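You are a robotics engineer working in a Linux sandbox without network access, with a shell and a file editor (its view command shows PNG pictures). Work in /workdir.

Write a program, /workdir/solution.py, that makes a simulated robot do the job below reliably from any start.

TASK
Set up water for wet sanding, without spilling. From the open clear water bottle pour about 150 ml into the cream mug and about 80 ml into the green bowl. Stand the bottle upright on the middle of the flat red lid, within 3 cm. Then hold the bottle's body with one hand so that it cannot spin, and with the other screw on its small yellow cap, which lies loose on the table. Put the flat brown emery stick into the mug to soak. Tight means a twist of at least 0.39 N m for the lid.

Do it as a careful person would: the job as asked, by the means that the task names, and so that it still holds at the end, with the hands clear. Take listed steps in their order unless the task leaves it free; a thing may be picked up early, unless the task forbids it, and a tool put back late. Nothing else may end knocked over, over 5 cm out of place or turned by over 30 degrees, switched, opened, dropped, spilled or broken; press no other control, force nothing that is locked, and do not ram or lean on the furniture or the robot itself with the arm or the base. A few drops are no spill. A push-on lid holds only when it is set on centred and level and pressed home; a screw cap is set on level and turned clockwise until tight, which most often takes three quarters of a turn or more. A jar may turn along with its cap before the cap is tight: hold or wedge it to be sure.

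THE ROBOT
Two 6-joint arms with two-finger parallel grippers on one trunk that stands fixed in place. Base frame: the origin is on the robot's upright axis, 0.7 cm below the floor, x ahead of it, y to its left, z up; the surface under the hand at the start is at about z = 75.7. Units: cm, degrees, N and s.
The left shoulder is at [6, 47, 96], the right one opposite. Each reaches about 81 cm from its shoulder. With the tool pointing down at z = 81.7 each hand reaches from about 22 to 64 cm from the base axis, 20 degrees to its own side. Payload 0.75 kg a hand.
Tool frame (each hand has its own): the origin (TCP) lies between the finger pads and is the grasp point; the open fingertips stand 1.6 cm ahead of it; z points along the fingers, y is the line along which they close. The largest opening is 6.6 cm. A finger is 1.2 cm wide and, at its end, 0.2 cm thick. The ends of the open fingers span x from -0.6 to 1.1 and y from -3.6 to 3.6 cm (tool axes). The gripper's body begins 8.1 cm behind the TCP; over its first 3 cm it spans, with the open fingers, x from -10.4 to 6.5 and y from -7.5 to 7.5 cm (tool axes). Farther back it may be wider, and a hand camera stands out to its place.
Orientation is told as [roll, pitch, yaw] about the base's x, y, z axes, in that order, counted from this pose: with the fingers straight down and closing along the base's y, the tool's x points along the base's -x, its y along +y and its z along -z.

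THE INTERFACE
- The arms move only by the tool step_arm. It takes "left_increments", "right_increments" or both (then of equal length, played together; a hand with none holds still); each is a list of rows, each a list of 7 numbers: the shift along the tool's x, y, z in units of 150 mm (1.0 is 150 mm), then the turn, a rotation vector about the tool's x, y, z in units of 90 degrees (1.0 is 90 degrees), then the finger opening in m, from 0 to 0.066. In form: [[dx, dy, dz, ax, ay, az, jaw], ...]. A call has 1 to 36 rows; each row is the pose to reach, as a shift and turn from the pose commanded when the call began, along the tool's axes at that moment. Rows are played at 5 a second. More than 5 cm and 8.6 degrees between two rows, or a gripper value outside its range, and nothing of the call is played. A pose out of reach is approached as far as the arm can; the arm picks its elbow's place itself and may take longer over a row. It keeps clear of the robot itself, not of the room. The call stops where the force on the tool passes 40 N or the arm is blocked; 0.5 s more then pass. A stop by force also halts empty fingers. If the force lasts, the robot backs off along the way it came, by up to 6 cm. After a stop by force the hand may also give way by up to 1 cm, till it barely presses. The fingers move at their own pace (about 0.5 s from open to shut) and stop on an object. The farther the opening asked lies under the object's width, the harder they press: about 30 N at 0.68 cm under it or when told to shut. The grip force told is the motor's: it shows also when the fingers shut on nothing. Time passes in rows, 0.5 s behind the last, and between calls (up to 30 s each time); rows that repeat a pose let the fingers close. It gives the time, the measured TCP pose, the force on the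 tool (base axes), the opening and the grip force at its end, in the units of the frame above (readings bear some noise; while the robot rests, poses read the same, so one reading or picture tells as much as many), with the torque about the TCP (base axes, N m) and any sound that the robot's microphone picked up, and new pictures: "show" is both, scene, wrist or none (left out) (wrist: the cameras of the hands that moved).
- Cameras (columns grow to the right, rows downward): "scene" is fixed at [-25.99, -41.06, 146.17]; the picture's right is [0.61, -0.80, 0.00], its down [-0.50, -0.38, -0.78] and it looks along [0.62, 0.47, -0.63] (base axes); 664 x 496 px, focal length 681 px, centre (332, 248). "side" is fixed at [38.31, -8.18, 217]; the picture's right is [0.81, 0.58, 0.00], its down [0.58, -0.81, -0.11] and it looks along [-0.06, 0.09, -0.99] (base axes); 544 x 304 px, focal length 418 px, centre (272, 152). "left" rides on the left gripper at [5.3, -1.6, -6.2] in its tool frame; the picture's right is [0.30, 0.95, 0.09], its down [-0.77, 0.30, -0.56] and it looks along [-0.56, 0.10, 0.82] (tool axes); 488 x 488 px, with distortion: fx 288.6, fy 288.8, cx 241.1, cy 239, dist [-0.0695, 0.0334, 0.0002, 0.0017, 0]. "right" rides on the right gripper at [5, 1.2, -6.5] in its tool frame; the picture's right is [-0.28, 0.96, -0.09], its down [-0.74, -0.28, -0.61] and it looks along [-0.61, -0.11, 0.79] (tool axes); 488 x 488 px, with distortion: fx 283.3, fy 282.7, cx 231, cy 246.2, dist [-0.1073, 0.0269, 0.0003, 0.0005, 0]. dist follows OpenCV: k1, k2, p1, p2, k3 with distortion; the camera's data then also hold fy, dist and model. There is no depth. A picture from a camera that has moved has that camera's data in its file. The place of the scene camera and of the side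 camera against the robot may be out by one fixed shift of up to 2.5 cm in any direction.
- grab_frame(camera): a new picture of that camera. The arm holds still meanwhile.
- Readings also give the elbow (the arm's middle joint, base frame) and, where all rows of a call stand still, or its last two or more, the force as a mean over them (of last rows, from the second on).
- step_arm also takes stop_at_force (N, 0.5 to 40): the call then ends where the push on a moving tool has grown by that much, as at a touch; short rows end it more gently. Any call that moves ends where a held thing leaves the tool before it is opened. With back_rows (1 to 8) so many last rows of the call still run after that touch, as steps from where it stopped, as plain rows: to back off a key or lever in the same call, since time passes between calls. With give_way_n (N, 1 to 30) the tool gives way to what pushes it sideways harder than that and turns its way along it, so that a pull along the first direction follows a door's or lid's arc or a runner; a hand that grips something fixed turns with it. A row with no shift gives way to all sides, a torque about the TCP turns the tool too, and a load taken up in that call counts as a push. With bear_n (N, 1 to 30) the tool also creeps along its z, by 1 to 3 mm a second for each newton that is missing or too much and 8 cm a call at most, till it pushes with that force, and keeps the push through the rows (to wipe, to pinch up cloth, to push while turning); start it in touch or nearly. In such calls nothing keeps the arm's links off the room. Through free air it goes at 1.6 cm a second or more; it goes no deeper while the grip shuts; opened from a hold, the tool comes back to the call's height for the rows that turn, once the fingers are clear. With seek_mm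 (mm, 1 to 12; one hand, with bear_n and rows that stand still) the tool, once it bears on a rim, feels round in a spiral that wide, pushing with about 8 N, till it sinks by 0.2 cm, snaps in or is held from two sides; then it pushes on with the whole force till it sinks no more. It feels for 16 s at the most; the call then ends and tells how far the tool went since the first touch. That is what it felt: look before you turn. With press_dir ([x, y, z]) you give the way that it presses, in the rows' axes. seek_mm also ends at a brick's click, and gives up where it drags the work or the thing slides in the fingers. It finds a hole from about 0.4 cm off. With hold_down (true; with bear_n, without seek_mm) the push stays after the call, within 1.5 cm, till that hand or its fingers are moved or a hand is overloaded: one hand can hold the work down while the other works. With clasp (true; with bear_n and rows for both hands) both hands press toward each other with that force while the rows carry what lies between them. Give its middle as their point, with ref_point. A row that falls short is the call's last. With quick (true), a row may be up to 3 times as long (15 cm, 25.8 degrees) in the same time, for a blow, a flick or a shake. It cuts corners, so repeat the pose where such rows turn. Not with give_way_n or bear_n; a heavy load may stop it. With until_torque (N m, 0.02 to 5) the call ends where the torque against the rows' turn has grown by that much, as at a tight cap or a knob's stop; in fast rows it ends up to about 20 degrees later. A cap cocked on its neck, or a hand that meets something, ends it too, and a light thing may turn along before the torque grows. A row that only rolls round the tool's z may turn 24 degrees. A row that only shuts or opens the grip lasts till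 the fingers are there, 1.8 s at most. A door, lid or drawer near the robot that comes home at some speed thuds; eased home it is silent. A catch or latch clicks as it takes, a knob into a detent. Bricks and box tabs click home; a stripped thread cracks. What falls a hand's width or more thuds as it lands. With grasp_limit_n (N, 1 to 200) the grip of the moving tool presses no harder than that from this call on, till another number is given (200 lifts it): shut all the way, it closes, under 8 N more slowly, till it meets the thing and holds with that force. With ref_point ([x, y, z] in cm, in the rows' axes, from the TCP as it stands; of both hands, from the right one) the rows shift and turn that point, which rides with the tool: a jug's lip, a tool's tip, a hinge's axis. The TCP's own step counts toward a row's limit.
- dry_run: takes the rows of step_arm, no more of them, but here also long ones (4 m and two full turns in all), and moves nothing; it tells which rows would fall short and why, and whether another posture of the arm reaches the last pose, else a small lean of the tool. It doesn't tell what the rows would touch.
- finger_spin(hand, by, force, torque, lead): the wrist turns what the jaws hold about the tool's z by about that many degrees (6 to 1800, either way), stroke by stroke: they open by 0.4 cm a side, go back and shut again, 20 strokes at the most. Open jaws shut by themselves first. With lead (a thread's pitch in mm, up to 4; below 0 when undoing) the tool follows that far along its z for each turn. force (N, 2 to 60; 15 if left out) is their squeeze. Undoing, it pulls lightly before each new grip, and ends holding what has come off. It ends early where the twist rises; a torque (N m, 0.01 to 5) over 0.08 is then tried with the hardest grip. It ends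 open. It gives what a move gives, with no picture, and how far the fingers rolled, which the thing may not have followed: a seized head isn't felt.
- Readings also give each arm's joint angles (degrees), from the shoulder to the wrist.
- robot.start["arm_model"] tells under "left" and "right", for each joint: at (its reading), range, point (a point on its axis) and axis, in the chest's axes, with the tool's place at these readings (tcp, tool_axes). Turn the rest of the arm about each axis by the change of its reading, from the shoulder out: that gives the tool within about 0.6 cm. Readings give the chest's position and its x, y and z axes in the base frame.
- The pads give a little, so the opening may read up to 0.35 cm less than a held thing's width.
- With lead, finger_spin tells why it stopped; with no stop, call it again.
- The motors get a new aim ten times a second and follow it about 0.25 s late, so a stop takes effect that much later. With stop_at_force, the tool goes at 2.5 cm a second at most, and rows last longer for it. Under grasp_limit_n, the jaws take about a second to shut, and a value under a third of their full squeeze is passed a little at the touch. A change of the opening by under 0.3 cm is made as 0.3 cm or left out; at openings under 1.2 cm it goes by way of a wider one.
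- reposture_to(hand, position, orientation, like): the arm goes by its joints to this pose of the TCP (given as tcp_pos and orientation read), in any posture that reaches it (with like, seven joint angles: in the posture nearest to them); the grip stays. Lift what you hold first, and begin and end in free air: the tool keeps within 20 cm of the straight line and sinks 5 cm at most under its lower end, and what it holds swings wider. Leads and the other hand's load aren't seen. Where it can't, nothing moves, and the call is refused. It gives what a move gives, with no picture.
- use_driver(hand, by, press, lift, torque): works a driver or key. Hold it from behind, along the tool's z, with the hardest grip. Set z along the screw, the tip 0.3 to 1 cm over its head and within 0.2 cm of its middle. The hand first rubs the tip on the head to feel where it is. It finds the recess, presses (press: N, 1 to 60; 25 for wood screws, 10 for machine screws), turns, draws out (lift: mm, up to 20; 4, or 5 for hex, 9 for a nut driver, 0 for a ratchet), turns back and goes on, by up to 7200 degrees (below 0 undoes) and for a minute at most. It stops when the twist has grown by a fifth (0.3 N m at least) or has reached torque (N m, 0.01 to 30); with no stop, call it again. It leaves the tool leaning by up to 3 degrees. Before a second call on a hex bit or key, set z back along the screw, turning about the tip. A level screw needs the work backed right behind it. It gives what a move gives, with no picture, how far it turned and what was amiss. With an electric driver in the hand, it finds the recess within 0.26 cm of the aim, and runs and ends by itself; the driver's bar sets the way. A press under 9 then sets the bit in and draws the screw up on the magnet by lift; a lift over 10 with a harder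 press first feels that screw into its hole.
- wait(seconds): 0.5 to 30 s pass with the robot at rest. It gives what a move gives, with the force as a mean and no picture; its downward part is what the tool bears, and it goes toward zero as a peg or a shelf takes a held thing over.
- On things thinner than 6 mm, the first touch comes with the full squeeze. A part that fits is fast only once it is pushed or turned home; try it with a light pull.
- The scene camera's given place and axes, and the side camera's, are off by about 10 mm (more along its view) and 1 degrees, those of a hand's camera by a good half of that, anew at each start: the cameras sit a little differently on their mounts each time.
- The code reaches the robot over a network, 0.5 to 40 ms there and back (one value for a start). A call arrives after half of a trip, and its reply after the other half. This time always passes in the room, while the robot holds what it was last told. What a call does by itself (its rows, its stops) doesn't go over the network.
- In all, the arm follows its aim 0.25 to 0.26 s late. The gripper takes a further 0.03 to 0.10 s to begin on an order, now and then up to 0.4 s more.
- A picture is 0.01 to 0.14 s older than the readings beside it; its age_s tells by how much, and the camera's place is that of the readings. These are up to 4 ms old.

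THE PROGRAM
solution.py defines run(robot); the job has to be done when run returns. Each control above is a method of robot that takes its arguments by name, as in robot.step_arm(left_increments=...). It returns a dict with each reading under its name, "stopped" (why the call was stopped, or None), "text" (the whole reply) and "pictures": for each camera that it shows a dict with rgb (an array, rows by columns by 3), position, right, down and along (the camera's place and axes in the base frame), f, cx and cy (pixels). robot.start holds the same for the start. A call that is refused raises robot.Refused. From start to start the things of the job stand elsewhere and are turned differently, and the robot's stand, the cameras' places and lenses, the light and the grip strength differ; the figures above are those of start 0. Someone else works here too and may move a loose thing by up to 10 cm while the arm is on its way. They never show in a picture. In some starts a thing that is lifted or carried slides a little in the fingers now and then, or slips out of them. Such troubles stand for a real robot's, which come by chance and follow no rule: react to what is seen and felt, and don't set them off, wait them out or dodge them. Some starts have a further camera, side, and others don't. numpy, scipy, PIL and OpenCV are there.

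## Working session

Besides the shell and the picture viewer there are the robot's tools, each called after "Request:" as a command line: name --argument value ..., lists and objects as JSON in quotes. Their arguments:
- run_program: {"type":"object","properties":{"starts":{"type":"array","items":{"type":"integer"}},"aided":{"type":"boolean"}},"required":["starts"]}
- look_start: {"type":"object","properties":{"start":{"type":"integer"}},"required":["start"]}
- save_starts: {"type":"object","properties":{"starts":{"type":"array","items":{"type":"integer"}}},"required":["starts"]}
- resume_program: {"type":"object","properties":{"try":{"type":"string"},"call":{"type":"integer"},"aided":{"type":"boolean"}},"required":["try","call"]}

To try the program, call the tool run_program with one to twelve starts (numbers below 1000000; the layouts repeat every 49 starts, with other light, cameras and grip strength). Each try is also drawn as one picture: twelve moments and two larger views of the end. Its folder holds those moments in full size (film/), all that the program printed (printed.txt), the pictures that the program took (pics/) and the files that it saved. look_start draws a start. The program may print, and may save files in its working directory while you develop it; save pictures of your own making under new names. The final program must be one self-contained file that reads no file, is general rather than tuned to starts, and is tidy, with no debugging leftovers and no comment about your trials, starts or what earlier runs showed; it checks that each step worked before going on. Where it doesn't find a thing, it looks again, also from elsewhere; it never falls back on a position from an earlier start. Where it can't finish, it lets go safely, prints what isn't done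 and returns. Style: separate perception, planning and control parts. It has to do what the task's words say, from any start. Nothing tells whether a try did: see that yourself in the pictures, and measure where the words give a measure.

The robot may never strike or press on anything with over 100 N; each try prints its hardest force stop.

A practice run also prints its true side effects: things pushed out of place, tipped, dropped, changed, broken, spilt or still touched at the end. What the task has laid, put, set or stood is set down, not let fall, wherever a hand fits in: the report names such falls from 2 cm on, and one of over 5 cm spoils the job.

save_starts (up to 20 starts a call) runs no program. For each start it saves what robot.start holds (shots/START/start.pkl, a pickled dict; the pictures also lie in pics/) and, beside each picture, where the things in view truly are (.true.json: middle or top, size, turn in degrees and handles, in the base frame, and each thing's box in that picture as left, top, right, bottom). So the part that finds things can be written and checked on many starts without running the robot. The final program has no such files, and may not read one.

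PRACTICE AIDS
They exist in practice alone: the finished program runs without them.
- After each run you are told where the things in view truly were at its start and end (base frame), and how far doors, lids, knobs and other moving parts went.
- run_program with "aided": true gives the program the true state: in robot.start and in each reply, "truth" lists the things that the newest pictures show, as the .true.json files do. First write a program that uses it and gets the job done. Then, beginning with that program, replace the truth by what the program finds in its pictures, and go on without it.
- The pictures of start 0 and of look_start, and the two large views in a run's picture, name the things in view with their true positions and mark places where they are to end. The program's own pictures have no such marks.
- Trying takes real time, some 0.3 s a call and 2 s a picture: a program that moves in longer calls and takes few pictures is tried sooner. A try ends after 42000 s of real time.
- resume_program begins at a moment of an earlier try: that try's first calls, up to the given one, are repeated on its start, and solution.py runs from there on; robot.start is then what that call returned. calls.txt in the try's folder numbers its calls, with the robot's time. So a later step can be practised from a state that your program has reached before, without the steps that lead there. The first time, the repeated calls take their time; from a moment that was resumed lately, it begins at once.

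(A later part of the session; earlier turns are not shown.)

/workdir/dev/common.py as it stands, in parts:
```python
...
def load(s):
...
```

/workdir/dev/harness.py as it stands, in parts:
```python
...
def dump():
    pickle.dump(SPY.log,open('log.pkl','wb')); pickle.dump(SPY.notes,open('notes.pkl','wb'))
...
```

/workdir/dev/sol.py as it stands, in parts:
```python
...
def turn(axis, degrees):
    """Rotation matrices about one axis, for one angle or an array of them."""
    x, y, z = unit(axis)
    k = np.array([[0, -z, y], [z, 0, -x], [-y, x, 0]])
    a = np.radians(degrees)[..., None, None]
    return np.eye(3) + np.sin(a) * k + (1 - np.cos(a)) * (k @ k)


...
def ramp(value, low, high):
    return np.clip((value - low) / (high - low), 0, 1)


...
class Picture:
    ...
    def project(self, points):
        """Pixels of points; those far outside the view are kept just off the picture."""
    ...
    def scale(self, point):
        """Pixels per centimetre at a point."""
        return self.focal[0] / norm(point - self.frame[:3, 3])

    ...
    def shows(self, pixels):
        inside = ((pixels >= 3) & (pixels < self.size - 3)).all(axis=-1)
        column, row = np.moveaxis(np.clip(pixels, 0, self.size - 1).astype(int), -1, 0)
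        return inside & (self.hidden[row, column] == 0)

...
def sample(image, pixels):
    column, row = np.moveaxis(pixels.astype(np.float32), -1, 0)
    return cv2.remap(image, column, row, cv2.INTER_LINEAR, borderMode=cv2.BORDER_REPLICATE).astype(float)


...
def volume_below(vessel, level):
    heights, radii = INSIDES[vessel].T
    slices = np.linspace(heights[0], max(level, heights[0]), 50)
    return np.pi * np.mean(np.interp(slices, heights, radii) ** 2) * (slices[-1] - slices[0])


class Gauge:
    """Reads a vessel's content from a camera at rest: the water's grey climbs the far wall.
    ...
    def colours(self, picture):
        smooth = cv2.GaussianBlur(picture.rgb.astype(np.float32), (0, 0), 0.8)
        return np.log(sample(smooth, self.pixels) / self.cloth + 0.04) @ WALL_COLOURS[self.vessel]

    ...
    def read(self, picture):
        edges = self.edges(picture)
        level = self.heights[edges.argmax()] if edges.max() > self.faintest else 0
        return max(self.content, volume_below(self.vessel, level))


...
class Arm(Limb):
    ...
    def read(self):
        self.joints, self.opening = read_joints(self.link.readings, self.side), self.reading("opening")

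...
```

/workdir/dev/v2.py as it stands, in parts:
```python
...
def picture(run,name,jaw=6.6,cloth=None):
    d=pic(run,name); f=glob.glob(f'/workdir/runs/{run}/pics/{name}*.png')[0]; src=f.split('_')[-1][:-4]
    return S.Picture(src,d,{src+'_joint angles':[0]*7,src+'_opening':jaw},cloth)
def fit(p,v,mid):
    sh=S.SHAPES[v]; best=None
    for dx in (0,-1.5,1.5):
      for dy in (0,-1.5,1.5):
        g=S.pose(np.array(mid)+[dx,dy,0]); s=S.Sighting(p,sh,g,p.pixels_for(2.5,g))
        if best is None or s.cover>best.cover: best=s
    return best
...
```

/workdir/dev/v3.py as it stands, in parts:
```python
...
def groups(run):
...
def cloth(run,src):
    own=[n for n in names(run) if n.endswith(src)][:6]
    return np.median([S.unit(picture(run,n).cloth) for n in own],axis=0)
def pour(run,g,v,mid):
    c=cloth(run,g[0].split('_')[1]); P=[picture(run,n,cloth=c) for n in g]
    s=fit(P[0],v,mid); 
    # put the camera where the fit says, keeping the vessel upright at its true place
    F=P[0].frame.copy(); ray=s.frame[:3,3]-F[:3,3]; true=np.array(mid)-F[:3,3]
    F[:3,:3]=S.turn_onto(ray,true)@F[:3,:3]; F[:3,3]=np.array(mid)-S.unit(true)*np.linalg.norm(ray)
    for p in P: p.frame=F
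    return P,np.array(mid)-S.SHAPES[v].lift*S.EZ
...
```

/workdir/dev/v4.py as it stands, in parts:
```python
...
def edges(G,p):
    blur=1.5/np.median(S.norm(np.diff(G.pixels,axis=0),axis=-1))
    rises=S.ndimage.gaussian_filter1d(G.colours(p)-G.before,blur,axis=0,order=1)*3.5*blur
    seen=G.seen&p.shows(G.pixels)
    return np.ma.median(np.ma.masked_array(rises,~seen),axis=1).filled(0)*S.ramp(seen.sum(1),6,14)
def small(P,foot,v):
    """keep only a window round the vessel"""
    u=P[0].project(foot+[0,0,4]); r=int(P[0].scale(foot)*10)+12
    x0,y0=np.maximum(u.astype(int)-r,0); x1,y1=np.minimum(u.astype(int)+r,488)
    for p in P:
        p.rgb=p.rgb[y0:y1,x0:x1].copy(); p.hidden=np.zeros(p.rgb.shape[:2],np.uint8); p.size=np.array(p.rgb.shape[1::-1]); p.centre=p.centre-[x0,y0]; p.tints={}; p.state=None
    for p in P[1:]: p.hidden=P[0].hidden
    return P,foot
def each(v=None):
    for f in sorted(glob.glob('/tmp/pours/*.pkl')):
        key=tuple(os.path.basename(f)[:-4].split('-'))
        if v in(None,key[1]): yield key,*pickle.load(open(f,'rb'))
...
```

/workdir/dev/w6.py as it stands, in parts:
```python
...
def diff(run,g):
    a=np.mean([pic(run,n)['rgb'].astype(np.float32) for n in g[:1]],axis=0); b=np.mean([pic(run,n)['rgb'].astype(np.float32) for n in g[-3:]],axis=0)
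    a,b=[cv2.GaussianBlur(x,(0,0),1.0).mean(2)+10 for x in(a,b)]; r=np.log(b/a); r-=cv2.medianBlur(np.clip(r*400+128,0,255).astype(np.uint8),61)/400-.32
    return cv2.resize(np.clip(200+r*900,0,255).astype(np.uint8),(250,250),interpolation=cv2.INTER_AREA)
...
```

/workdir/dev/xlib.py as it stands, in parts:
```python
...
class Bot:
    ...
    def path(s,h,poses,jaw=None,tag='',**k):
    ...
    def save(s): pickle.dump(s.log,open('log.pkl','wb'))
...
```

```bash
cd /workdir; ls -la --time-style=full-iso runs/039_start*/printed.txt runs/038_start*/printed.txt | awk '{print $6,$7,$9}'; python3 - <<'E'
from PIL import Image,ImageDraw
import glob,os
d='/workdir/runs/039_start513/pics/'
fs=sorted(glob.glob(d+'*_left.png'),key=lambda f:int(os.path.basename(f).split('_')[0]))
fs=[f for f in fs if 83<int(os.path.basename(f).split('_')[0])<225]
sel=[fs[0],fs[25],fs[35],fs[42],fs[48],fs[54],fs[60],fs[-1]]
im=Image.new('RGB',(400*4,400*2))
for i,f in enumerate(sel):
    a=Image.open(f).resize((400,400)); ImageDraw.Draw(a).text((4,4),os.path.basename(f),fill='red'); im.paste(a,(400*(i%4),400*(i//4)))
im.save('/tmp/a.png')
E
```

```text
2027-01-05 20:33:08.608862774 runs/038_start446/printed.txt
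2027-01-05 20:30:11.263739170 runs/038_start458/printed.txt
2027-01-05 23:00:31.572484994 runs/039_start496/printed.txt
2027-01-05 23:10:39.928459004 runs/039_start498/printed.txt
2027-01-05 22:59:14.624488281 runs/039_start501/printed.txt
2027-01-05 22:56:12.332496069 runs/039_start504/printed.txt
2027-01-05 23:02:45.480479273 runs/039_start506/printed.txt
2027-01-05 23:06:15.444470303 runs/039_start511/printed.txt
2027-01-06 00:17:08.904288591 runs/039_start513/printed.txt
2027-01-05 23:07:26.764467256 runs/039_start517/printed.txt
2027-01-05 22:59:13.920488311 runs/039_start521/printed.txt
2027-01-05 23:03:36.084477111 runs/039_start526/printed.txt
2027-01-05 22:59:00.912488867 runs/039_start531/printed.txt
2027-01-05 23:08:16.152465146 runs/039_start536/printed.txt
```

View /tmp/a.png

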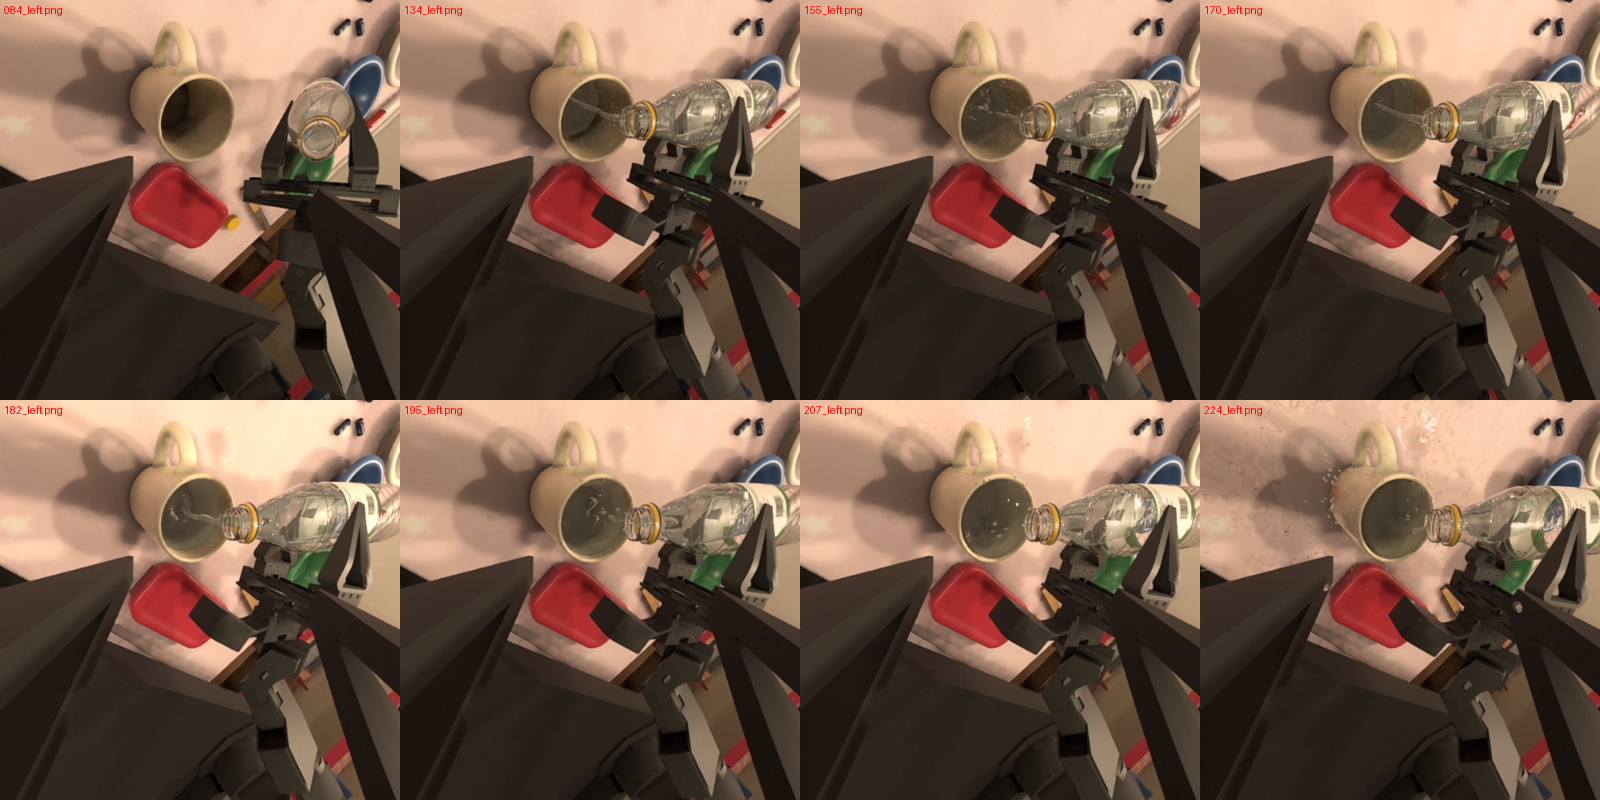

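```bash
cd /workdir/dev; ls /tmp/pours | wc -l; ls /tmp/pours | tr '\n' ' ' | cut -c1-1500; for f in w1 w2 w3 w4 w5 w6 w7; do echo "--- $f"; cat $f.py | cut -c1-260 | head -40; done
```

```text
112
20_107-bowl-0.pkl 20_107-mug-0.pkl 20_108-bowl-0.pkl 20_108-mug-0.pkl 20_110-bowl-0.pkl 20_110-mug-0.pkl 20_115-bowl-0.pkl 20_115-mug-0.pkl 20_122-bowl-0.pkl 20_122-mug-0.pkl 20_144-bowl-0.pkl 20_144-mug-0.pkl 20_149-bowl-0.pkl 20_149-mug-0.pkl 20_152-bowl-0.pkl 20_152-mug-0.pkl 20_153-bowl-0.pkl 20_153-mug-0.pkl 20_158-bowl-0.pkl 20_158-mug-0.pkl 20_168-bowl-0.pkl 20_168-mug-0.pkl 30_159-bowl-0.pkl 30_159-mug-0.pkl 30_192-bowl-0.pkl 30_192-mug-0.pkl 30_193-bowl-0.pkl 30_193-mug-0.pkl 30_201-bowl-0.pkl 30_201-mug-0.pkl 30_202-bowl-0.pkl 30_202-mug-0.pkl 30_207-bowl-0.pkl 30_207-mug-0.pkl 30_217-bowl-0.pkl 30_217-mug-0.pkl 30_219-bowl-0.pkl 30_219-mug-0.pkl 31_294-bowl-0.pkl 31_294-mug-0.pkl 31_295-bowl-0.pkl 31_295-mug-0.pkl 31_297-bowl-0.pkl 31_297-mug-0.pkl 31_298-bowl-0.pkl 31_298-mug-0.pkl 31_301-bowl-0.pkl 31_301-mug-0.pkl 31_307-bowl-0.pkl 31_307-mug-0.pkl 31_308-bowl-0.pkl 31_308-mug-0.pkl 31_309-bowl-0.pkl 31_309-mug-0.pkl 31_310-bowl-0.pkl 31_310-mug-0.pkl 31_312-bowl-0.pkl 31_312-mug-0.pkl 31_314-bowl-0.pkl 31_314-mug-0.pkl 31_316-bowl-0.pkl 31_316-mug-0.pkl 32_319-bowl-1.pkl 32_319-mug-0.pkl 32_320-bowl-1.pkl 32_320-mug-0.pkl 32_321-bowl-1.pkl 32_321-mug-0.pkl 32_322-bowl-1.pkl 32_322-mug-0.pkl 32_323-bowl-1.pkl 32_323-mug-0.pkl 32_324-bowl-1.pkl 32_324-mug-0.pkl 32_325-bowl-1.pkl 32_325-mug-0.pkl 32_326-bowl-1.pkl 32_326-mug-0.pkl 32_327-bowl-1.pkl 32_327-mug-0.pkl 32_328-bowl-1.pkl 32_328-mug-0.pkl 32_329-bowl-1.pkl 32_329-mug-0.pkl 32_330-bowl-1.pkl 32_330-mug-0
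--- w1
import sys,warnings,os,time,pickle; warnings.simplefilter('ignore')
os.environ['OPENBLAS_NUM_THREADS']='1'
from common import load
from sol import *
def snap(n,v):
    d=pickle.load(open(f'/tmp/pw/{n}_{v}.pkl','rb')); st,_,_=load(n)
    W=World({s:Kinematics(s,st) for s in MIRROR}); vars(W).update(d['w'])
    for k,w in d['places'].items(): W.put(k,*w)
    L={s:Limb(s,W) for s in MIRROR}
    for s in L: L[s].joints=d['joints'][s]
    a=L[d['side']]; a.opening=5.7; a.hold('bottle',d['grip'])
    return W,L,a,L[OTHER[a.side]]
def gap(limb,vessel,view,pourer):
    if not view.side: return (np.nan,)*4
    W=limb.world; eye=(W.tool(limb.side,view.joints[0])@W.mount(limb.side))[:3,3]; t=W.foot(vessel)+BLOCKS[vessel][3]*EZ
    e=eye-t; return Room(W,['bottle',vessel],pourer).gaps(np.linspace(eye,t+EZ,60)).min(),norm(e),np.degrees(np.arcsin(e[2]/norm(e))),heading(-e)
def show(n,v,shift=(0,0)):
    W,L,a,o=snap(n,v); W.places[v].where[:2]+=shift
    t=time.time(); use=pouring(L.values(),v); t1=time.time(); p=use(a); t2=time.time()
    if not p.side: return f'{n} {v} {W.foot(v)[:2].round()} none'
    tw,sp=(c[p.index] for c in POUR_CHOICES); pr=a.supposing(joints=p.joints)
    view=plan_watching(o,v,tw,pr); t3=time.time(); free=plan_watching(o.supposing(world=W.supposing('bottle',0,0)),v,tw); g=gap(o,v,view,pr)
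    return f"{n} {v} {W.foot(v)[:2].round()} {a.side} pour {p.cost:.1f} tw {tw} sp {sp} view {view.cost:.1f} free {free.cost:.1f} gap {g[0]:.1f} d{g[1]:.0f} el{g[2]:.0f} az{g[3]:.0f} | t {t1-t:.1f} {t2-t1:.2f} {t3-t2:.2f}"
def job(a): return show(*a)
if __name__=='__main__':
    from multiprocessing import Pool
    with Pool(2) as P:
        for r in P.imap(job,eval(sys.argv[1])): print(r,flush=True)
--- w2
from w1 import *
W,L,a,o=snap(24,'mug')
print({k:m.where.round(1).tolist() for k,m in W.places.items()},W.handles, a.grip.round(2))
for tw in range(160,290,10):
    out=[]
    for sp in (50,60,70,80,90):
        T=tipped_bottle(W,'mug',np.array([[tw]]),np.array([[sp]]),LIP_WAYS['mug'][:,0])@a.grip
        q=a.solve(T,-1); c,cr,_=Room(W,['bottle']).rate(a,q)
        out.append(f'{sp}: st{a.strain(q).max():4.1f} cl{c.min():4.1f} cr{cr.max():4.1f} w{abs(q[0,:,4]).min():3.0f} c{choose(a,Room(W,["bottle"]),T).cost:4.1f}')
    print(tw,' | '.join(out))
--- w3
from v2 import *
run='034_start404'
import v3
c=v3.cloth(run,'left'); rng=np.random.default_rng(0)
for n,px in (('395_left',(247,167)),('390_left',(250,175))):
    p=picture(run,n,4.6,c); sh=S.CAPPED_BOTTLE; best=None
    for z in np.arange(98,110,1.0):
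        g=S.pose(p.on_plane(px,z)[0]); s=S.Sighting(p,sh,g,p.pixels_for(1.2,g))
        if best is None or s.cover>best.cover: best=s
    t=best.frame[:3,3]; print(n,t.round(1),round(best.cover,2),round(best.fit,2),'dist',S.norm(t-p.frame[:3,3]).round(1))
    for r in (1,2,3,4):
        E=[]
        for k in range(40):
            g=S.pose(t+S.unit(rng.normal(size=3))*r); s=S.Sighting(p,sh,g,p.pixels_for(4.2,g))
            E.append(S.norm(s.frame[:3,3]-t) if s.good and s.distance(g[:3,3])<4.2 else np.nan)
        E=np.array(E); print(' r',r,'found',np.isfinite(E).mean(),'err med/max',np.nanmedian(E).round(2),np.nanmax(E).round(2))
--- w4
import glob,os,pickle,numpy as np
import sol as S
for f in sorted(glob.glob('/tmp/pours/*.pkl')):
    key=os.path.basename(f)[:-4]; v=key.split('-')[1]; P,foot=pickle.load(open(f,'rb'))
    F=S.pose(foot+S.SHAPES[v].lift*S.EZ); C=[]
    for p in P[::2]:
        s=S.Sighting(p,S.SHAPES[v],F,p.pixels_for(1.2,F)); C.append(s.cover); p.tints={}
    print(f'{key}:{C[0]:.2f}/{min(C):.2f}',end='  ')
--- w5
from w1 import *
for n in range(49):
    W,L,a,o=snap(n,'mug'); lid=W.stand('lid')
    near,far=sorted(norm(carry(inv(lid),k.shoulder)[:2]) for k in W.kinematics.values())
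    off=norm((bottle_stand(W)-lid)[:2,3])
    if off>0.2: print(n,round(near),round(far),round(off,1),end=' | ')
--- w6
# wet spots: ratio of the last to the first watching picture of each pour
from v3 import *
def diff(run,g):
    a=np.mean([pic(run,n)['rgb'].astype(np.float32) for n in g[:1]],axis=0); b=np.mean([pic(run,n)['rgb'].astype(np.float32) for n in g[-3:]],axis=0)
    a,b=[cv2.GaussianBlur(x,(0,0),1.0).mean(2)+10 for x in(a,b)]; r=np.log(b/a); r-=cv2.medianBlur(np.clip(r*400+128,0,255).astype(np.uint8),61)/400-.32
    return cv2.resize(np.clip(200+r*900,0,255).astype(np.uint8),(250,250),interpolation=cv2.INTER_AREA)
ims=[]
for d in sorted(sum([glob.glob(f'/workdir/runs/{r}_*') for r in sys.argv[2:]],[])):
    run=os.path.basename(d); G=groups(run)
    if G: ims.append(lab(np.dstack([diff(run,G[int(sys.argv[1])])]*3),run[-3:]))
sheet(ims,7,'/tmp/a.png')
--- w7
from w1 import *
import sol
for n in (0,7,10,12,24,27):
    W,L,a,o=snap(n,'bowl'); use=pouring(L.values(),'bowl'); base=LIP_WAYS['bowl'].copy(); out=[]
    for dz in (0,0.5,1,1.5,2):
        LIP_WAYS['bowl'][2:,2]=base[2:,2]-dz; p=use(a)
        if p.side:
            tw,sp=(c[p.index] for c in POUR_CHOICES); C,R,_=a.balls(p.joints); 
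            out.append(f'dz{dz} c{p.cost:.1f} tw{tw} sp{sp} floor{(C[...,2]-R-W.table_height).min():.1f}')
        else: out.append(f'dz{dz} none')
    LIP_WAYS['bowl'][:]=base; print(n,' | '.join(out))
```

```bash
cd /workdir/dev; cat v3.py | cut -c1-300; grep -l "/tmp/pours" *.py; for f in v4 v5 v6 v7; do echo "--- $f"; cat $f.py | cut -c1-300 | head -24; done; ls /tmp/pours | tail -26 | tr '\n' ' '
```

```text
# rebuild the pours of a run from its pictures alone
from v2 import *
import re
def names(run): return sorted(os.path.basename(p)[:-4] for p in glob.glob(f'/workdir/runs/{run}/pics/*.png'))
def groups(run):
    G=[]; last=None
    for n in names(run):
        src=n.split('_')[1]
        if src not in('left','right'): last=None; continue
        pos=np.array(json.load(open(f'/workdir/runs/{run}/pics/{n}.json'))['position'])
        if last is not None and last[0]==src and np.linalg.norm(last[1]-pos)<0.3: G[-1].append(n)
        else: G.append([n])
        last=(src,pos)
    return [g for g in G if len(g)>8]
def cloth(run,src):
    own=[n for n in names(run) if n.endswith(src)][:6]
    return np.median([S.unit(picture(run,n).cloth) for n in own],axis=0)
def pour(run,g,v,mid):
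    c=cloth(run,g[0].split('_')[1]); P=[picture(run,n,cloth=c) for n in g]
    s=fit(P[0],v,mid); 
    # put the camera where the fit says, keeping the vessel upright at its true place
    F=P[0].frame.copy(); ray=s.frame[:3,3]-F[:3,3]; true=np.array(mid)-F[:3,3]
    F[:3,:3]=S.turn_onto(ray,true)@F[:3,:3]; F[:3,3]=np.array(mid)-S.unit(true)*np.linalg.norm(ray)
    for p in P: p.frame=F
    return P,np.array(mid)-S.SHAPES[v].lift*S.EZ
if __name__=='__main__':
    run=sys.argv[1]; mid=eval(sys.argv[2]); ims=[]
    for g in groups(run)[:-1]:
        P,foot=pour(run,g,'mug',mid); G=S.Gauge('mug',foot,P[0],0); rows=[]
        print(g[0],len(g),'scale',P[0].scale(foot),'lowest seen',S.volume_below('mug',G.heights[G.seen.sum(1)>10][0]))
        for n,p in zip(g[1:],P[1:]):
            blur=1.5/np.median(S.norm(np.diff(G.pixels,axis=0),axis=-1))
            rises=S.ndimage.gaussian_filter1d(G.colours(p)-G.before,blur,axis=0,order=1)*3.5*blur
            e=np.ma.median(np.ma.masked_array(rises,~G.seen),axis=1).filled(0)*S.ramp(G.seen.sum(1),6,14)
            print(f'{n[:3]}:{S.volume_below("mug",G.heights[e.argmax()]):.0f}/{e.max()*1000:.0f}',end=' '); rows.append(e)
        print(); ims.append(np.array(rows).T[::-1])
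    im=np.hstack(ims); cv2.imwrite('/tmp/a.png',cv2.resize(np.clip(128+im*2000,0,255).astype(np.uint8),None,fx=6,fy=2,interpolation=cv2.INTER_NEAREST))
v4.py
w4.py
w8.py
--- v4
from v3 import *
MID={ # mug, bowl middles (true)
'032_start319':([42.8,29.6,80.1],[42.7,-12.0,77.6]),'032_start320':([35.5,28.7,78.8],[45.3,-13.9,76.3]),'032_start321':([36.7,16.7,79.2],[56.7,-0.3,76.7]),
'032_start322':([34.6,18.3,80.1],[47.6,-19.8,77.6]),'032_start323':([35.1,17.1,80.0],[44.5,-11.6,77.5]),'032_start324':([42.0,8.9,80.4],[46.3,-15.2,77.9]),
'032_start325':([31.6,20.1,79.7],[47.9,-15.0,77.2]),'032_start326':([40.1,28.4,79.8],[44.5,-11.2,77.3]),'032_start327':([39.4,12.4,78.8],[46.7,-12.5,76.3]),
'032_start328':([41.9,12.1,80.3],[48.8,-13.6,77.8]),'032_start329':([35.0,21.3,79.4],[46.7,-15.1,76.9]),'032_start330':([39.8,17.2,79.7],[47.2,-10.6,77.2]),
'033_start306':([64.5,-48.1,80.7],[57.7,-74.8,78.2]),'033_start331':([31.0,17.1,79.7],[43.8,-17.6,77.2]),'033_start332':([53.3,42.9,80.6],[57.7,13.0,78.1]),
'033_start333':([35.4,24.0,79.8],[51.4,-10.2,77.3]),'033_start334':([35.6,16.8,80.2],[45.0,-23.0,77.7]),'033_start335':([39.3,31.4,80.1],[45.8,-10.0,77.6]),
'033_start336':([28.5,18.2,78.8],[50.6,-13.5,76.3]),'033_start337':([45.9,21.8,79.6],[48.5,-19.7,77.1]),'033_start338':([38.8,20.6,80.0],[47.1,-15.8,77.5]),
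'033_start339':([25.9,19.5,78.9],[49.4,-14.5,76.4]),'033_start341':([41.1,26.5,79.2],[45.5,-8.4,76.7]),'033_start342':([43.5,15.9,80.1],[46.3,-17.5,77.6])}
def edges(G,p):
    blur=1.5/np.median(S.norm(np.diff(G.pixels,axis=0),axis=-1))
    rises=S.ndimage.gaussian_filter1d(G.colours(p)-G.before,blur,axis=0,order=1)*3.5*blur
    seen=G.seen&p.shows(G.pixels)
    return np.ma.median(np.ma.masked_array(rises,~seen),axis=1).filled(0)*S.ramp(seen.sum(1),6,14)
def small(P,foot,v):
    """keep only a window round the vessel"""
    u=P[0].project(foot+[0,0,4]); r=int(P[0].scale(foot)*10)+12
    x0,y0=np.maximum(u.astype(int)-r,0); x1,y1=np.minimum(u.astype(int)+r,488)
    for p in P:
        p.rgb=p.rgb[y0:y1,x0:x1].copy(); p.hidden=np.zeros(p.rgb.shape[:2],np.uint8); p.size=np.array(p.rgb.shape[1::-1]); p.centre=p.centre-[x0,y0]; p.tints={}; p.state=None
    for p in P[1:]: p.hidden=P[0].hidden
    return P,foot
def each(v=None):
--- v5
from v4 import *
for v in('mug','bowl'):
    out=[]
    for key,P,foot in each(v):
        G=S.Gauge(v,foot,P[0],0); E=np.array([edges(G,p) for p in P[1:6]+P[-3:]]); e=P[0].frame[:3,3]-foot-[0,0,S.BLOCKS[v][3]]
        sc=P[0].scale(G.frame[:3,3])
        out.append((sc,f'{key[0]} n{len(P)} d{np.linalg.norm(e):.0f} el{np.degrees(np.arcsin(e[2]/np.linalg.norm(e))):.0f} sc{sc:.1f} low{S.volume_below(v,G.heights[G.seen.sum(1)>10][0]):.0f} N{E[:5].max()*1000:.0f} S{np.median(E[-3:].max(1))*1000:.0f} ml{np.median([S.volume_below(v,G.heights[x.argm
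    print(v); print('\n'.join(t for _,t in sorted(out)))
--- v6
from common import *
import sol as S, w1
from numpy.linalg import inv,norm
for lay,mug,side in ((12,[64.5,-48.1,76],'left'),(38,[53.3,42.9,76],'right'),(10,None,None)):
    st,tr,_=load(lay)
    if mug is None: mug=[*tr['mug']['centre'][:2],76]; side='left' if mug[1]<0 else 'right'
    W=S.World({h:S.Kinematics(h,st) for h in S.MIRROR})
    for h in S.MIRROR: W.mounts[h]=inv(S.read_tool(st,h))@S.Picture(h,st['pictures'][h],st).frame
    L=S.Limb(side,W); t=np.array(mug)+[0,0,9.6]
    print(lay,mug,side,'dist',norm(t-L.kinematics.shoulder).round())
    for aim in ([0,-.3,1],[0,0,1],[0,.3,1]):
        line=[]
        for el in (39,42,44,46,48,50,53):
            d,az,roll=S.combinations(np.arange(50,95,3),np.arange(0,360,5),np.arange(0,360,10))
            axes=S.tool_axes(az,el+0*az,roll); eyes=S.pose(t-axes[...,2]*d[:,None],axes)
            tools=eyes@inv(W.mount(side)@S.pose(axes=S.turn_onto(S.EZ,aim)))
            q=np.concatenate([L.solve(tools,b) for b in(-1,1)]); c=L.strain(q)+.15*(np.tile(d,2)-60); i=c.argmin()
            line.append(f'{el}: c{c[i]:.1f} d{d[i%len(d)]} elb{q[i,2]:.0f} r{roll[i%len(d)]}' if c[i]<99 else f'{el}: -')
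        print(' ',aim,' | '.join(line))
--- v7
from v4 import *
for key,P,foot in each('mug'):
    if key[0] not in('33_332','33_306'): continue
    G=S.Gauge('mug',foot,P[:5],0); print(key,'faintest',round(G.faintest,3)); print(' '.join(f'{G.read(p):.0f}/{G.edges(p).max()*1000:.0f}' for p in P[5:]))
33_306-bowl-1.pkl 33_306-mug-0.pkl 33_331-bowl-1.pkl 33_331-mug-0.pkl 33_332-bowl-3.pkl 33_332-mug-0.pkl 33_332-mug-1.pkl 33_332-mug-2.pkl 33_333-bowl-1.pkl 33_333-mug-0.pkl 33_334-bowl-1.pkl 33_334-mug-0.pkl 33_335-bowl-1.pkl 33_335-mug-0.pkl 33_336-bowl-1.pkl 33_336-mug-0.pkl 33_337-bowl-1.pkl 33_337-mug-0.pkl 33_338-bowl-1.pkl 33_338-mug-0.pkl 33_339-bowl-1.pkl 33_339-mug-0.pkl 33_341-bowl-1.pkl 33_341-mug-0.pkl 33_342-bowl-1.pkl 33_342-mug-0.pkl 
```

```bash
cd /workdir/dev; sed -n '24,50p' v4.py | cut -c1-250; cat > y1.py <<'E'
from v4 import *
import v3,pickle
v3.names=lambda run: sorted((os.path.basename(p)[:-4] for p in glob.glob(f'/workdir/runs/{run}/pics/*.png')),key=lambda n:int(n.split('_')[0]))
from common import load
for d in sorted(glob.glob('/workdir/runs/03[4-9]_*')):
    run=os.path.basename(d); n=int(run.split('start')[1]); _,tr,_=load(n%49)
    m=tr['mug']; mids={'mug':np.array(m['centre'])-1.9*S.turn(S.EZ,m['yaw'])@S.EX*0,'bowl':np.array(tr['bowl']['centre'])}
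    out=[]
    for k,g in enumerate(v3.groups(run)[:4]):
        g=g[:90]; c=v3.cloth(run,g[0].split('_')[1]); p=picture(run,g[0],cloth=c)
        sc={v:(fit(p,v,mid).cover if p.shows(p.project(mid)) else 0)-np.linalg.norm(p.project(mid)-[240,170])/600 for v,mid in mids.items()}
        v=max(sc,key=sc.get); out.append(f'{v}{len(g)}:{sc[v]:.2f}')
        if sc[v]>0.2 and not (n==513 and k): pickle.dump(small(*v3.pour(run,g,v,mids[v]),v),open(f'/tmp/pours/{run[1:3]}_{n}-{v}-{k}.pkl','wb'))
    print(run,out,flush=True)
E
time python3 y1.py
```

```text
def each(v=None):
    for f in sorted(glob.glob('/tmp/pours/*.pkl')):
        key=tuple(os.path.basename(f)[:-4].split('-'))
        if v in(None,key[1]): yield key,*pickle.load(open(f,'rb'))
if __name__=='__main__':
    import w1
    os.makedirs('/tmp/pours',exist_ok=True); run=sys.argv[1]
    if run in MID:
        gs=groups(run)
        for k,g in enumerate(gs):
            v='bowl' if k==len(gs)-1 else 'mug'
            pickle.dump(small(*pour(run,g,v,MID[run][v=='bowl']),v),open(f'/tmp/pours/{run[1:3]}_{run[-3:]}-{v}-{k}.pkl','wb'))
    else:
        r=f"{int(run[:3])}_{run.split('start')[1]}"
        for v,(P,foot,note) in w1.pours(r).items(): pickle.dump(small(P,foot,v),open(f'/tmp/pours/{r}-{v}-0.pkl','wb'))
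034_start348 ['mug53:0.48', 'bowl32:0.86']
034_start353 ['mug48:0.25', 'bowl30:0.77']
034_start355 ['bowl52:-0.04', 'bowl51:0.42']
034_start362 ['mug51:0.50', 'bowl30:0.91']
034_start364 ['mug47:0.67', 'bowl31:0.73']
034_start367 ['mug10:0.56', 'mug60:0.69']
034_start381 ['mug49:0.46', 'bowl33:0.85']
034_start388 ['mug52:0.79', 'bowl30:0.99']
034_start389 ['mug49:0.82', 'bowl34:0.94']
034_start402 ['mug72:0.32', 'bowl30:0.74']
034_start404 ['mug45:0.43', 'mug61:0.54']
034_start430 ['mug55:0.39', 'bowl34:0.93']
035_start367 ['mug48:0.71', 'bowl37:0.59']
035_start404 ['mug43:0.39', 'bowl54:0.41']
036_start441 ['mug48:0.66', 'bowl36:0.88']
036_start442 ['mug39:0.51', 'bowl31:0.88']
036_start443 ['mug53:0.34', 'bowl32:0.96']
036_start444 ['mug54:0.34', 'bowl30:0.93']
036_start445 ['mug49:0.62', 'bowl32:0.91']
036_start446 ['mug43:0.54', 'bowl30:0.98']
036_start451 ['mug49:0.45', 'bowl35:0.81']
036_start453 ['mug52:0.41', 'bowl37:0.40']
036_start458 ['mug55:0.38', 'bowl33:0.87']
036_start460 ['mug48:0.46', 'bowl33:0.87']
036_start465 ['mug54:0.82', 'bowl35:0.54']
036_start479 ['mug46:0.41', 'bowl44:0.82']
037_start442 ['mug44:0.51', 'bowl34:0.90']
037_start446 ['mug45:0.53', 'bowl29:0.97']
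037_start458 ['mug54:0.37', 'bowl30:0.87']
038_start446 ['mug50:0.54', 'bowl30:0.91']
038_start458 ['mug56:0.38', 'bowl38:0.87']
039_start496 ['mug52:0.64', 'bowl38:0.91']
039_start498 ['mug51:0.40', 'bowl39:0.96']
039_start501 ['mug52:0.43', 'bowl35:0.81']
039_start504 ['mug43:0.80', 'bowl36:0.99']
039_start506 ['mug41:0.70', 'bowl37:0.93']
039_start511 ['mug56:0.72', 'bowl30:0.95']
039_start513 ['mug90:0.55', 'mug90:0.43', 'mug90:0.40', 'mug90:0.40']
039_start517 ['mug53:0.67', 'bowl37:0.98']
039_start521 ['mug48:0.51', 'bowl30:0.88']
039_start526 ['mug54:0.78', 'bowl37:0.98']
039_start531 ['mug52:0.66', 'bowl32:0.90']
039_start536 ['mug48:0.70', 'bowl50:0.96']
real	2m19.030s
user	1m31.270s
sys	0m7.412s
```

```bash
cd /workdir/dev; cat > y2.py <<'E'
from v4 import *
ims=[]
for key,P,foot in each('mug'):
    if key[0] not in sys.argv[1:]: continue
    G=S.Gauge('mug',foot,P[:5],0); E=np.array([G.edges(p) for p in P[5:]])
    print(key,'faintest',round(G.faintest,3),'cloth',G.cloth.round()); print(' '.join(f'{G.read(p):.0f}/{e.max()*1000:.0f}' for p,e in zip(P[5:],E)))
    print('before',np.ma.median(np.ma.masked_array(G.before,~G.seen),axis=1).filled(np.nan)[::10].round(2))
    print('rgb',S.sample(P[0].rgb.astype(np.float32),G.pixels)[::20,20].round().tolist())
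    C=np.array([np.ma.median(np.ma.masked_array(G.colours(p),~G.seen),axis=1).filled(0) for p in P])
    ims.append(np.clip(128+E.T[::-1]*700,0,255)); ims.append(np.clip(60+C.T[::-1]*500,0,255))
cv2.imwrite('/tmp/a.png',cv2.resize(np.hstack(ims).astype(np.uint8),None,fx=5,fy=1.5,interpolation=cv2.INTER_NEAREST))
E
python3 y2.py 39_513 39_517
```

```text
('39_513', 'mug', '0') faintest 0.055 cloth [214. 173. 147.]
0/6 0/7 0/4 0/4 0/11 0/12 0/17 0/13 0/26 8/149 5/235 9/238 8/190 12/263 13/264 11/161 4/135 47/175 56/172 68/189 71/221 88/221 106/192 106/207 109/244 108/243 113/241 121/175 130/176 134/172 140/110 137/124 158/116 163/126 161/132 1/100 0/104 198/103 4/100 217/110 226/108 238/118 244/114 2/118 261/106 272/108 5/102 290/109 4/106 303/101 7/119 3/98 0/115 0/103 5/110 5/99 6/111 5/111 4/90 4/101 4/105 3/101 3/99 4/100 5/102 4/105 5/102 5/99 1/103 0/106 2/103 4/101 4/107 4/101 0/108 0/102 4/102 0/95 0/101 4/100 0/95 3/100 4/97 4/101 4/102
before [0.43 0.42 0.35 0.34 0.34 0.33 0.34 0.34 0.34 0.33 0.32 0.31 0.3  0.28 0.28 0.24 0.22 0.22 0.22 0.23 0.22 0.22 0.22 0.22 0.22 0.22 0.22 0.22 0.22 0.22]
rgb [[26.0, 16.0, 8.0], [41.0, 28.0, 17.0], [54.0, 37.0, 23.0], [56.0, 40.0, 24.0], [54.0, 38.0, 22.0], [57.0, 41.0, 24.0], [62.0, 46.0, 28.0], [68.0, 51.0, 31.0], [84.0, 67.0, 45.0], [94.0, 75.0, 50.0], [98.0, 77.0, 52.0], [98.0, 77.0, 52.0], [99.0, 79.0, 53.0], [100.0, 80.0, 54.0], [102.0, 82.0, 55.0]]
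('39_517', 'mug', '0') faintest 0.055 cloth [228. 223. 207.]
0/12 0/12 0/10 0/10 0/8 0/13 0/10 0/14 0/13 0/12 0/12 0/11 0/9 0/13 0/16 0/15 0/15 0/14 0/14 0/13 3/56 47/66 0/38 28/162 32/194 36/153 30/206 43/163 51/189 52/168 68/165 71/186 80/142 86/136 99/172 108/202 113/196 127/183 139/182 147/146 138/124 150/137 149/147 157/166 160/161 158/164 156/167 156/155
before [0.3  0.31 0.32 0.32 0.3  0.3  0.29 0.29 0.28 0.28 0.27 0.27 0.25 0.24 0.23 0.22 0.22 0.22 0.22 0.21 0.21 0.21 0.2  0.2  0.19 0.19 0.18 0.18 0.18 0.18]
rgb [[60.0, 59.0, 40.0], [46.0, 45.0, 29.0], [47.0, 46.0, 29.0], [63.0, 61.0, 41.0], [76.0, 74.0, 49.0], [85.0, 85.0, 55.0], [92.0, 91.0, 60.0], [96.0, 92.0, 61.0], [103.0, 101.0, 68.0], [106.0, 103.0, 69.0], [109.0, 107.0, 72.0], [114.0, 112.0, 76.0], [131.0, 129.0, 90.0], [134.0, 131.0, 93.0], [135.0, 134.0, 93.0]]
```

View /tmp/a.png

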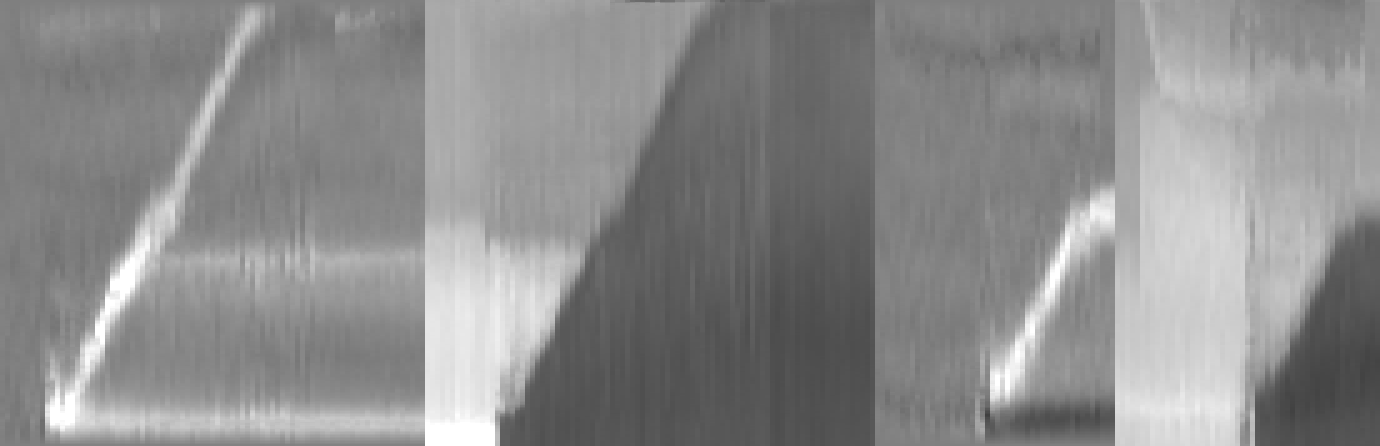

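```bash
cd /workdir/dev; cat > y3.py <<'E'
from v4 import *
from scipy import ndimage
def prof(G,P):
    blur=1.5/np.median(S.norm(np.diff(G.pixels,axis=0),axis=-1))
    sl=lambda c: ndimage.gaussian_filter1d(c,blur,axis=0,order=1)*3.5*blur
    def med(r,p):
        seen=G.seen&p.shows(G.pixels)
        return np.ma.median(np.ma.masked_array(r,~seen),axis=1).filled(0)*S.ramp(seen.sum(1),6,14)
    b=sl(G.before); N=[sl(G.colours(p)) for p in P]
    return dict(old=np.array([med(n-b,p) for n,p in zip(N,P)]),pos=np.array([med(n-np.maximum(b,0),p) for n,p in zip(N,P)]),raw=np.array([med(n,p) for n,p in zip(N,P)]))
out={}
for key,P,foot in each():
    G=S.Gauge(key[1],foot,P[:5] if int(key[0][:2])>=34 else P[:3],0)
    out[key]=dict(prof(G,P),ml=np.array([S.volume_below(key[1],h) for h in G.heights]),h=G.heights,faint=G.faintest,scale=P[0].scale(foot))
pickle.dump(out,open('/tmp/prof.pkl','wb')); print(len(out))
E
time python3 y3.py; cat > y4.py <<'E'
import pickle,numpy as np,sys
D=pickle.load(open('/tmp/prof.pkl','rb'))
def variants(d): return dict(old=d['old'],pos=d['pos'],mn=np.minimum(d['old'],d['raw']),mn2=np.minimum(d['old'],2*d['raw']))
for v in('mug','bowl'):
    R={}
    for key,d in D.items():
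        if key[1]!=v: continue
        for n,E in variants(d).items():
            k=E.argmax(1); s=E.max(1); ml=np.where(s>d['faint'],d['ml'][k],0)
            far=np.abs(d['h'][None]-d['h'][k][:,None])>max(0.9,6/d['scale'])
            second=np.where(far,E,-1).max(1); late=np.arange(len(E))>=len(E)-9
            if key[0]=='39_513': late=(np.arange(len(E))>33)&(np.arange(len(E))<46)
            R.setdefault(n,[]).append((key[0],np.median(ml[-3:]),s[late].min()/d['faint'],(second/s)[late].max(),int((np.diff(ml)<-25).sum())))
    for n,r in R.items():
        A=np.array([x[1:] for x in r]); d0=A[:,0]-np.array([x[1] for x in R['old']])
        print(v,n,len(r),'dml',np.percentile(d0,[0,5,50,95,100]).round(1),'sig',np.percentile(A[:,1],[5,10,25,50]).round(2),'2nd',np.percentile(A[:,2],[50,75,90,95]).round(2),'drops',A[:,3].sum())
        print('    weak',[(x[0],round(x[2],1)) for x in sorted(r,key=lambda x:x[2])[:9]].__str__().replace("np.float64",""))
        print('    2nd ',[(x[0],round(x[3],2)) for x in sorted(r,key=lambda x:-x[3])[:9]].__str__().replace("np.float64",""))
E
python3 y4.py
```

```text
196
mug old 101 dml [0. 0. 0. 0. 0.] sig [0.12 0.22 0.54 1.69] 2nd [0.4  0.58 0.8  0.9 ] drops 38.0
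    weak [('34_404', (0.0)), ('31_297', (0.1)), ('33_306', (0.1)), ('31_307', (0.1)), ('20_144', (0.1)), ('34_367', (0.1)), ('33_332', (0.1)), ('34_367', (0.2)), ('31_298', (0.2))]
    2nd  [('39_513', (0.99)), ('33_332', (0.97)), ('32_326', (0.94)), ('34_367', (0.94)), ('34_348', (0.91)), ('33_334', (0.9)), ('39_501', (0.9)), ('34_404', (0.89)), ('34_367', (0.89))]
mug pos 101 dml [-12.6  -3.5   0.    4.6  18.4] sig [0.   0.06 0.42 1.55] 2nd [nan nan nan nan] drops 32.0
    weak [('31_297', (-0.0)), ('20_144', (-0.0)), ('34_367', (-0.0)), ('31_307', (-0.0)), ('33_332', (0.0)), ('34_367', (0.0)), ('20_149', (0.0)), ('34_404', (0.0)), ('30_201', (0.0))]
    2nd  [('31_307', (6.47)), ('20_144', (1.6)), ('31_297', (1.09)), ('33_334', (0.92)), ('33_306', (0.79)), ('32_326', (0.73)), ('32_325', (0.61)), ('20_152', (0.56)), ('32_321', (0.53))]
mug mn 101 dml [-12.6  -2.3   0.    4.6  18.4] sig [0.02 0.07 0.42 1.59] 2nd [0.29 0.44 0.74 0.95] drops 34.0
    weak [('20_144', (-0.0)), ('31_297', (-0.0)), ('31_307', (-0.0)), ('34_367', (-0.0)), ('33_332', (0.0)), ('34_404', (0.0)), ('30_201', (0.0)), ('34_367', (0.0)), ('20_149', (0.1))]
    2nd  [('31_307', (6.47)), ('34_367', (6.12)), ('31_297', (4.1)), ('20_144', (1.6)), ('33_334', (0.96)), ('34_367', (0.95)), ('39_501', (0.9)), ('36_446', (0.88)), ('33_332', (0.81))]
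mug mn2 101 dml [-3.6  0.   0.   0.   0. ] sig [0.02 0.12 0.54 1.69] 2nd [0.36 0.49 0.8  0.93] drops 28.0
    weak [('20_144', (-0.0)), ('31_297', (-0.0)), ('31_307', (-0.0)), ('34_367', (-0.0)), ('33_332', (0.0)), ('34_404', (0.0)), ('20_149', (0.1)), ('30_201', (0.1)), ('34_367', (0.1))]
    2nd  [('34_367', (12.24)), ('31_297', (6.82)), ('31_307', (6.47)), ('20_144', (1.6)), ('32_326', (0.94)), ('34_367', (0.93)), ('34_348', (0.91)), ('33_334', (0.9)), ('39_501', (0.9))]
bowl old 95 dml [0. 0. 0. 0. 0.] sig [0.76 0.83 1.03 2.19] 2nd [0.12 0.18 0.23 0.25] drops 18.0
    weak [('20_107', (0.6)), ('20_168', (0.6)), ('20_115', (0.7)), ('31_308', (0.7)), ('30_159', (0.7)), ('30_192', (0.8)), ('30_201', (0.8)), ('20_149', (0.8)), ('31_298', (0.8))]
    2nd  [('36_465', (0.29)), ('32_326', (0.27)), ('34_381', (0.27)), ('34_430', (0.26)), ('39_531', (0.25)), ('37_442', (0.25)), ('34_353', (0.25)), ('37_446', (0.25)), ('33_334', (0.24))]
bowl pos 95 dml [-4.8 -2.1  0.   3.1  4.7] sig [0.76 0.83 0.99 2.07] 2nd [0.1  0.14 0.19 0.2 ] drops 16.0
    weak [('20_107', (0.6)), ('20_168', (0.6)), ('20_115', (0.7)), ('31_308', (0.7)), ('30_159', (0.7)), ('30_192', (0.8)), ('30_201', (0.8)), ('20_149', (0.8)), ('31_298', (0.8))]
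    2nd  [('34_430', (0.24)), ('36_446', (0.24)), ('34_353', (0.23)), ('37_446', (0.21)), ('20_122', (0.2)), ('34_388', (0.2)), ('32_320', (0.2)), ('31_298', (0.19)), ('32_326', (0.19))]
bowl mn 95 dml [-4.8 -1.6  0.   2.1  4.7] sig [0.76 0.83 1.03 2.07] 2nd [0.1  0.15 0.19 0.21] drops 18.0
    weak [('20_107', (0.6)), ('20_168', (0.6)), ('20_115', (0.7)), ('31_308', (0.7)), ('30_159', (0.7)), ('30_192', (0.8)), ('30_201', (0.8)), ('20_149', (0.8)), ('31_298', (0.8))]
    2nd  [('32_326', (0.24)), ('34_430', (0.24)), ('36_446', (0.24)), ('34_353', (0.23)), ('37_446', (0.22)), ('20_122', (0.2)), ('32_320', (0.2)), ('34_388', (0.2)), ('39_531', (0.2))]
bowl mn2 95 dml [0. 0. 0. 0. 0.] sig [0.76 0.83 1.03 2.19] 2nd [0.12 0.17 0.2  0.25] drops 18.0
    weak [('20_107', (0.6)), ('20_168', (0.6)), ('20_115', (0.7)), ('31_308', (0.7)), ('30_159', (0.7)), ('30_192', (0.8)), ('30_201', (0.8)), ('20_149', (0.8)), ('31_298', (0.8))]
    2nd  [('32_326', (0.27)), ('34_381', (0.27)), ('34_430', (0.26)), ('39_531', (0.25)), ('37_442', (0.25)), ('34_353', (0.25)), ('37_446', (0.25)), ('33_334', (0.24)), ('36_446', (0.22))]
real	0m22.096s
user	0m19.205s
sys	0m0.415s
/workdir/dev/y4.py:13: RuntimeWarning: divide by zero encountered in divide
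  R.setdefault(n,[]).append((key[0],np.median(ml[-3:]),s[late].min()/d['faint'],(second/s)[late].max(),int((np.diff(ml)<-25).sum())))
/workdir/dev/y4.py:13: RuntimeWarning: invalid value encountered in divide
  R.setdefault(n,[]).append((key[0],np.median(ml[-3:]),s[late].min()/d['faint'],(second/s)[late].max(),int((np.diff(ml)<-25).sum())))
```

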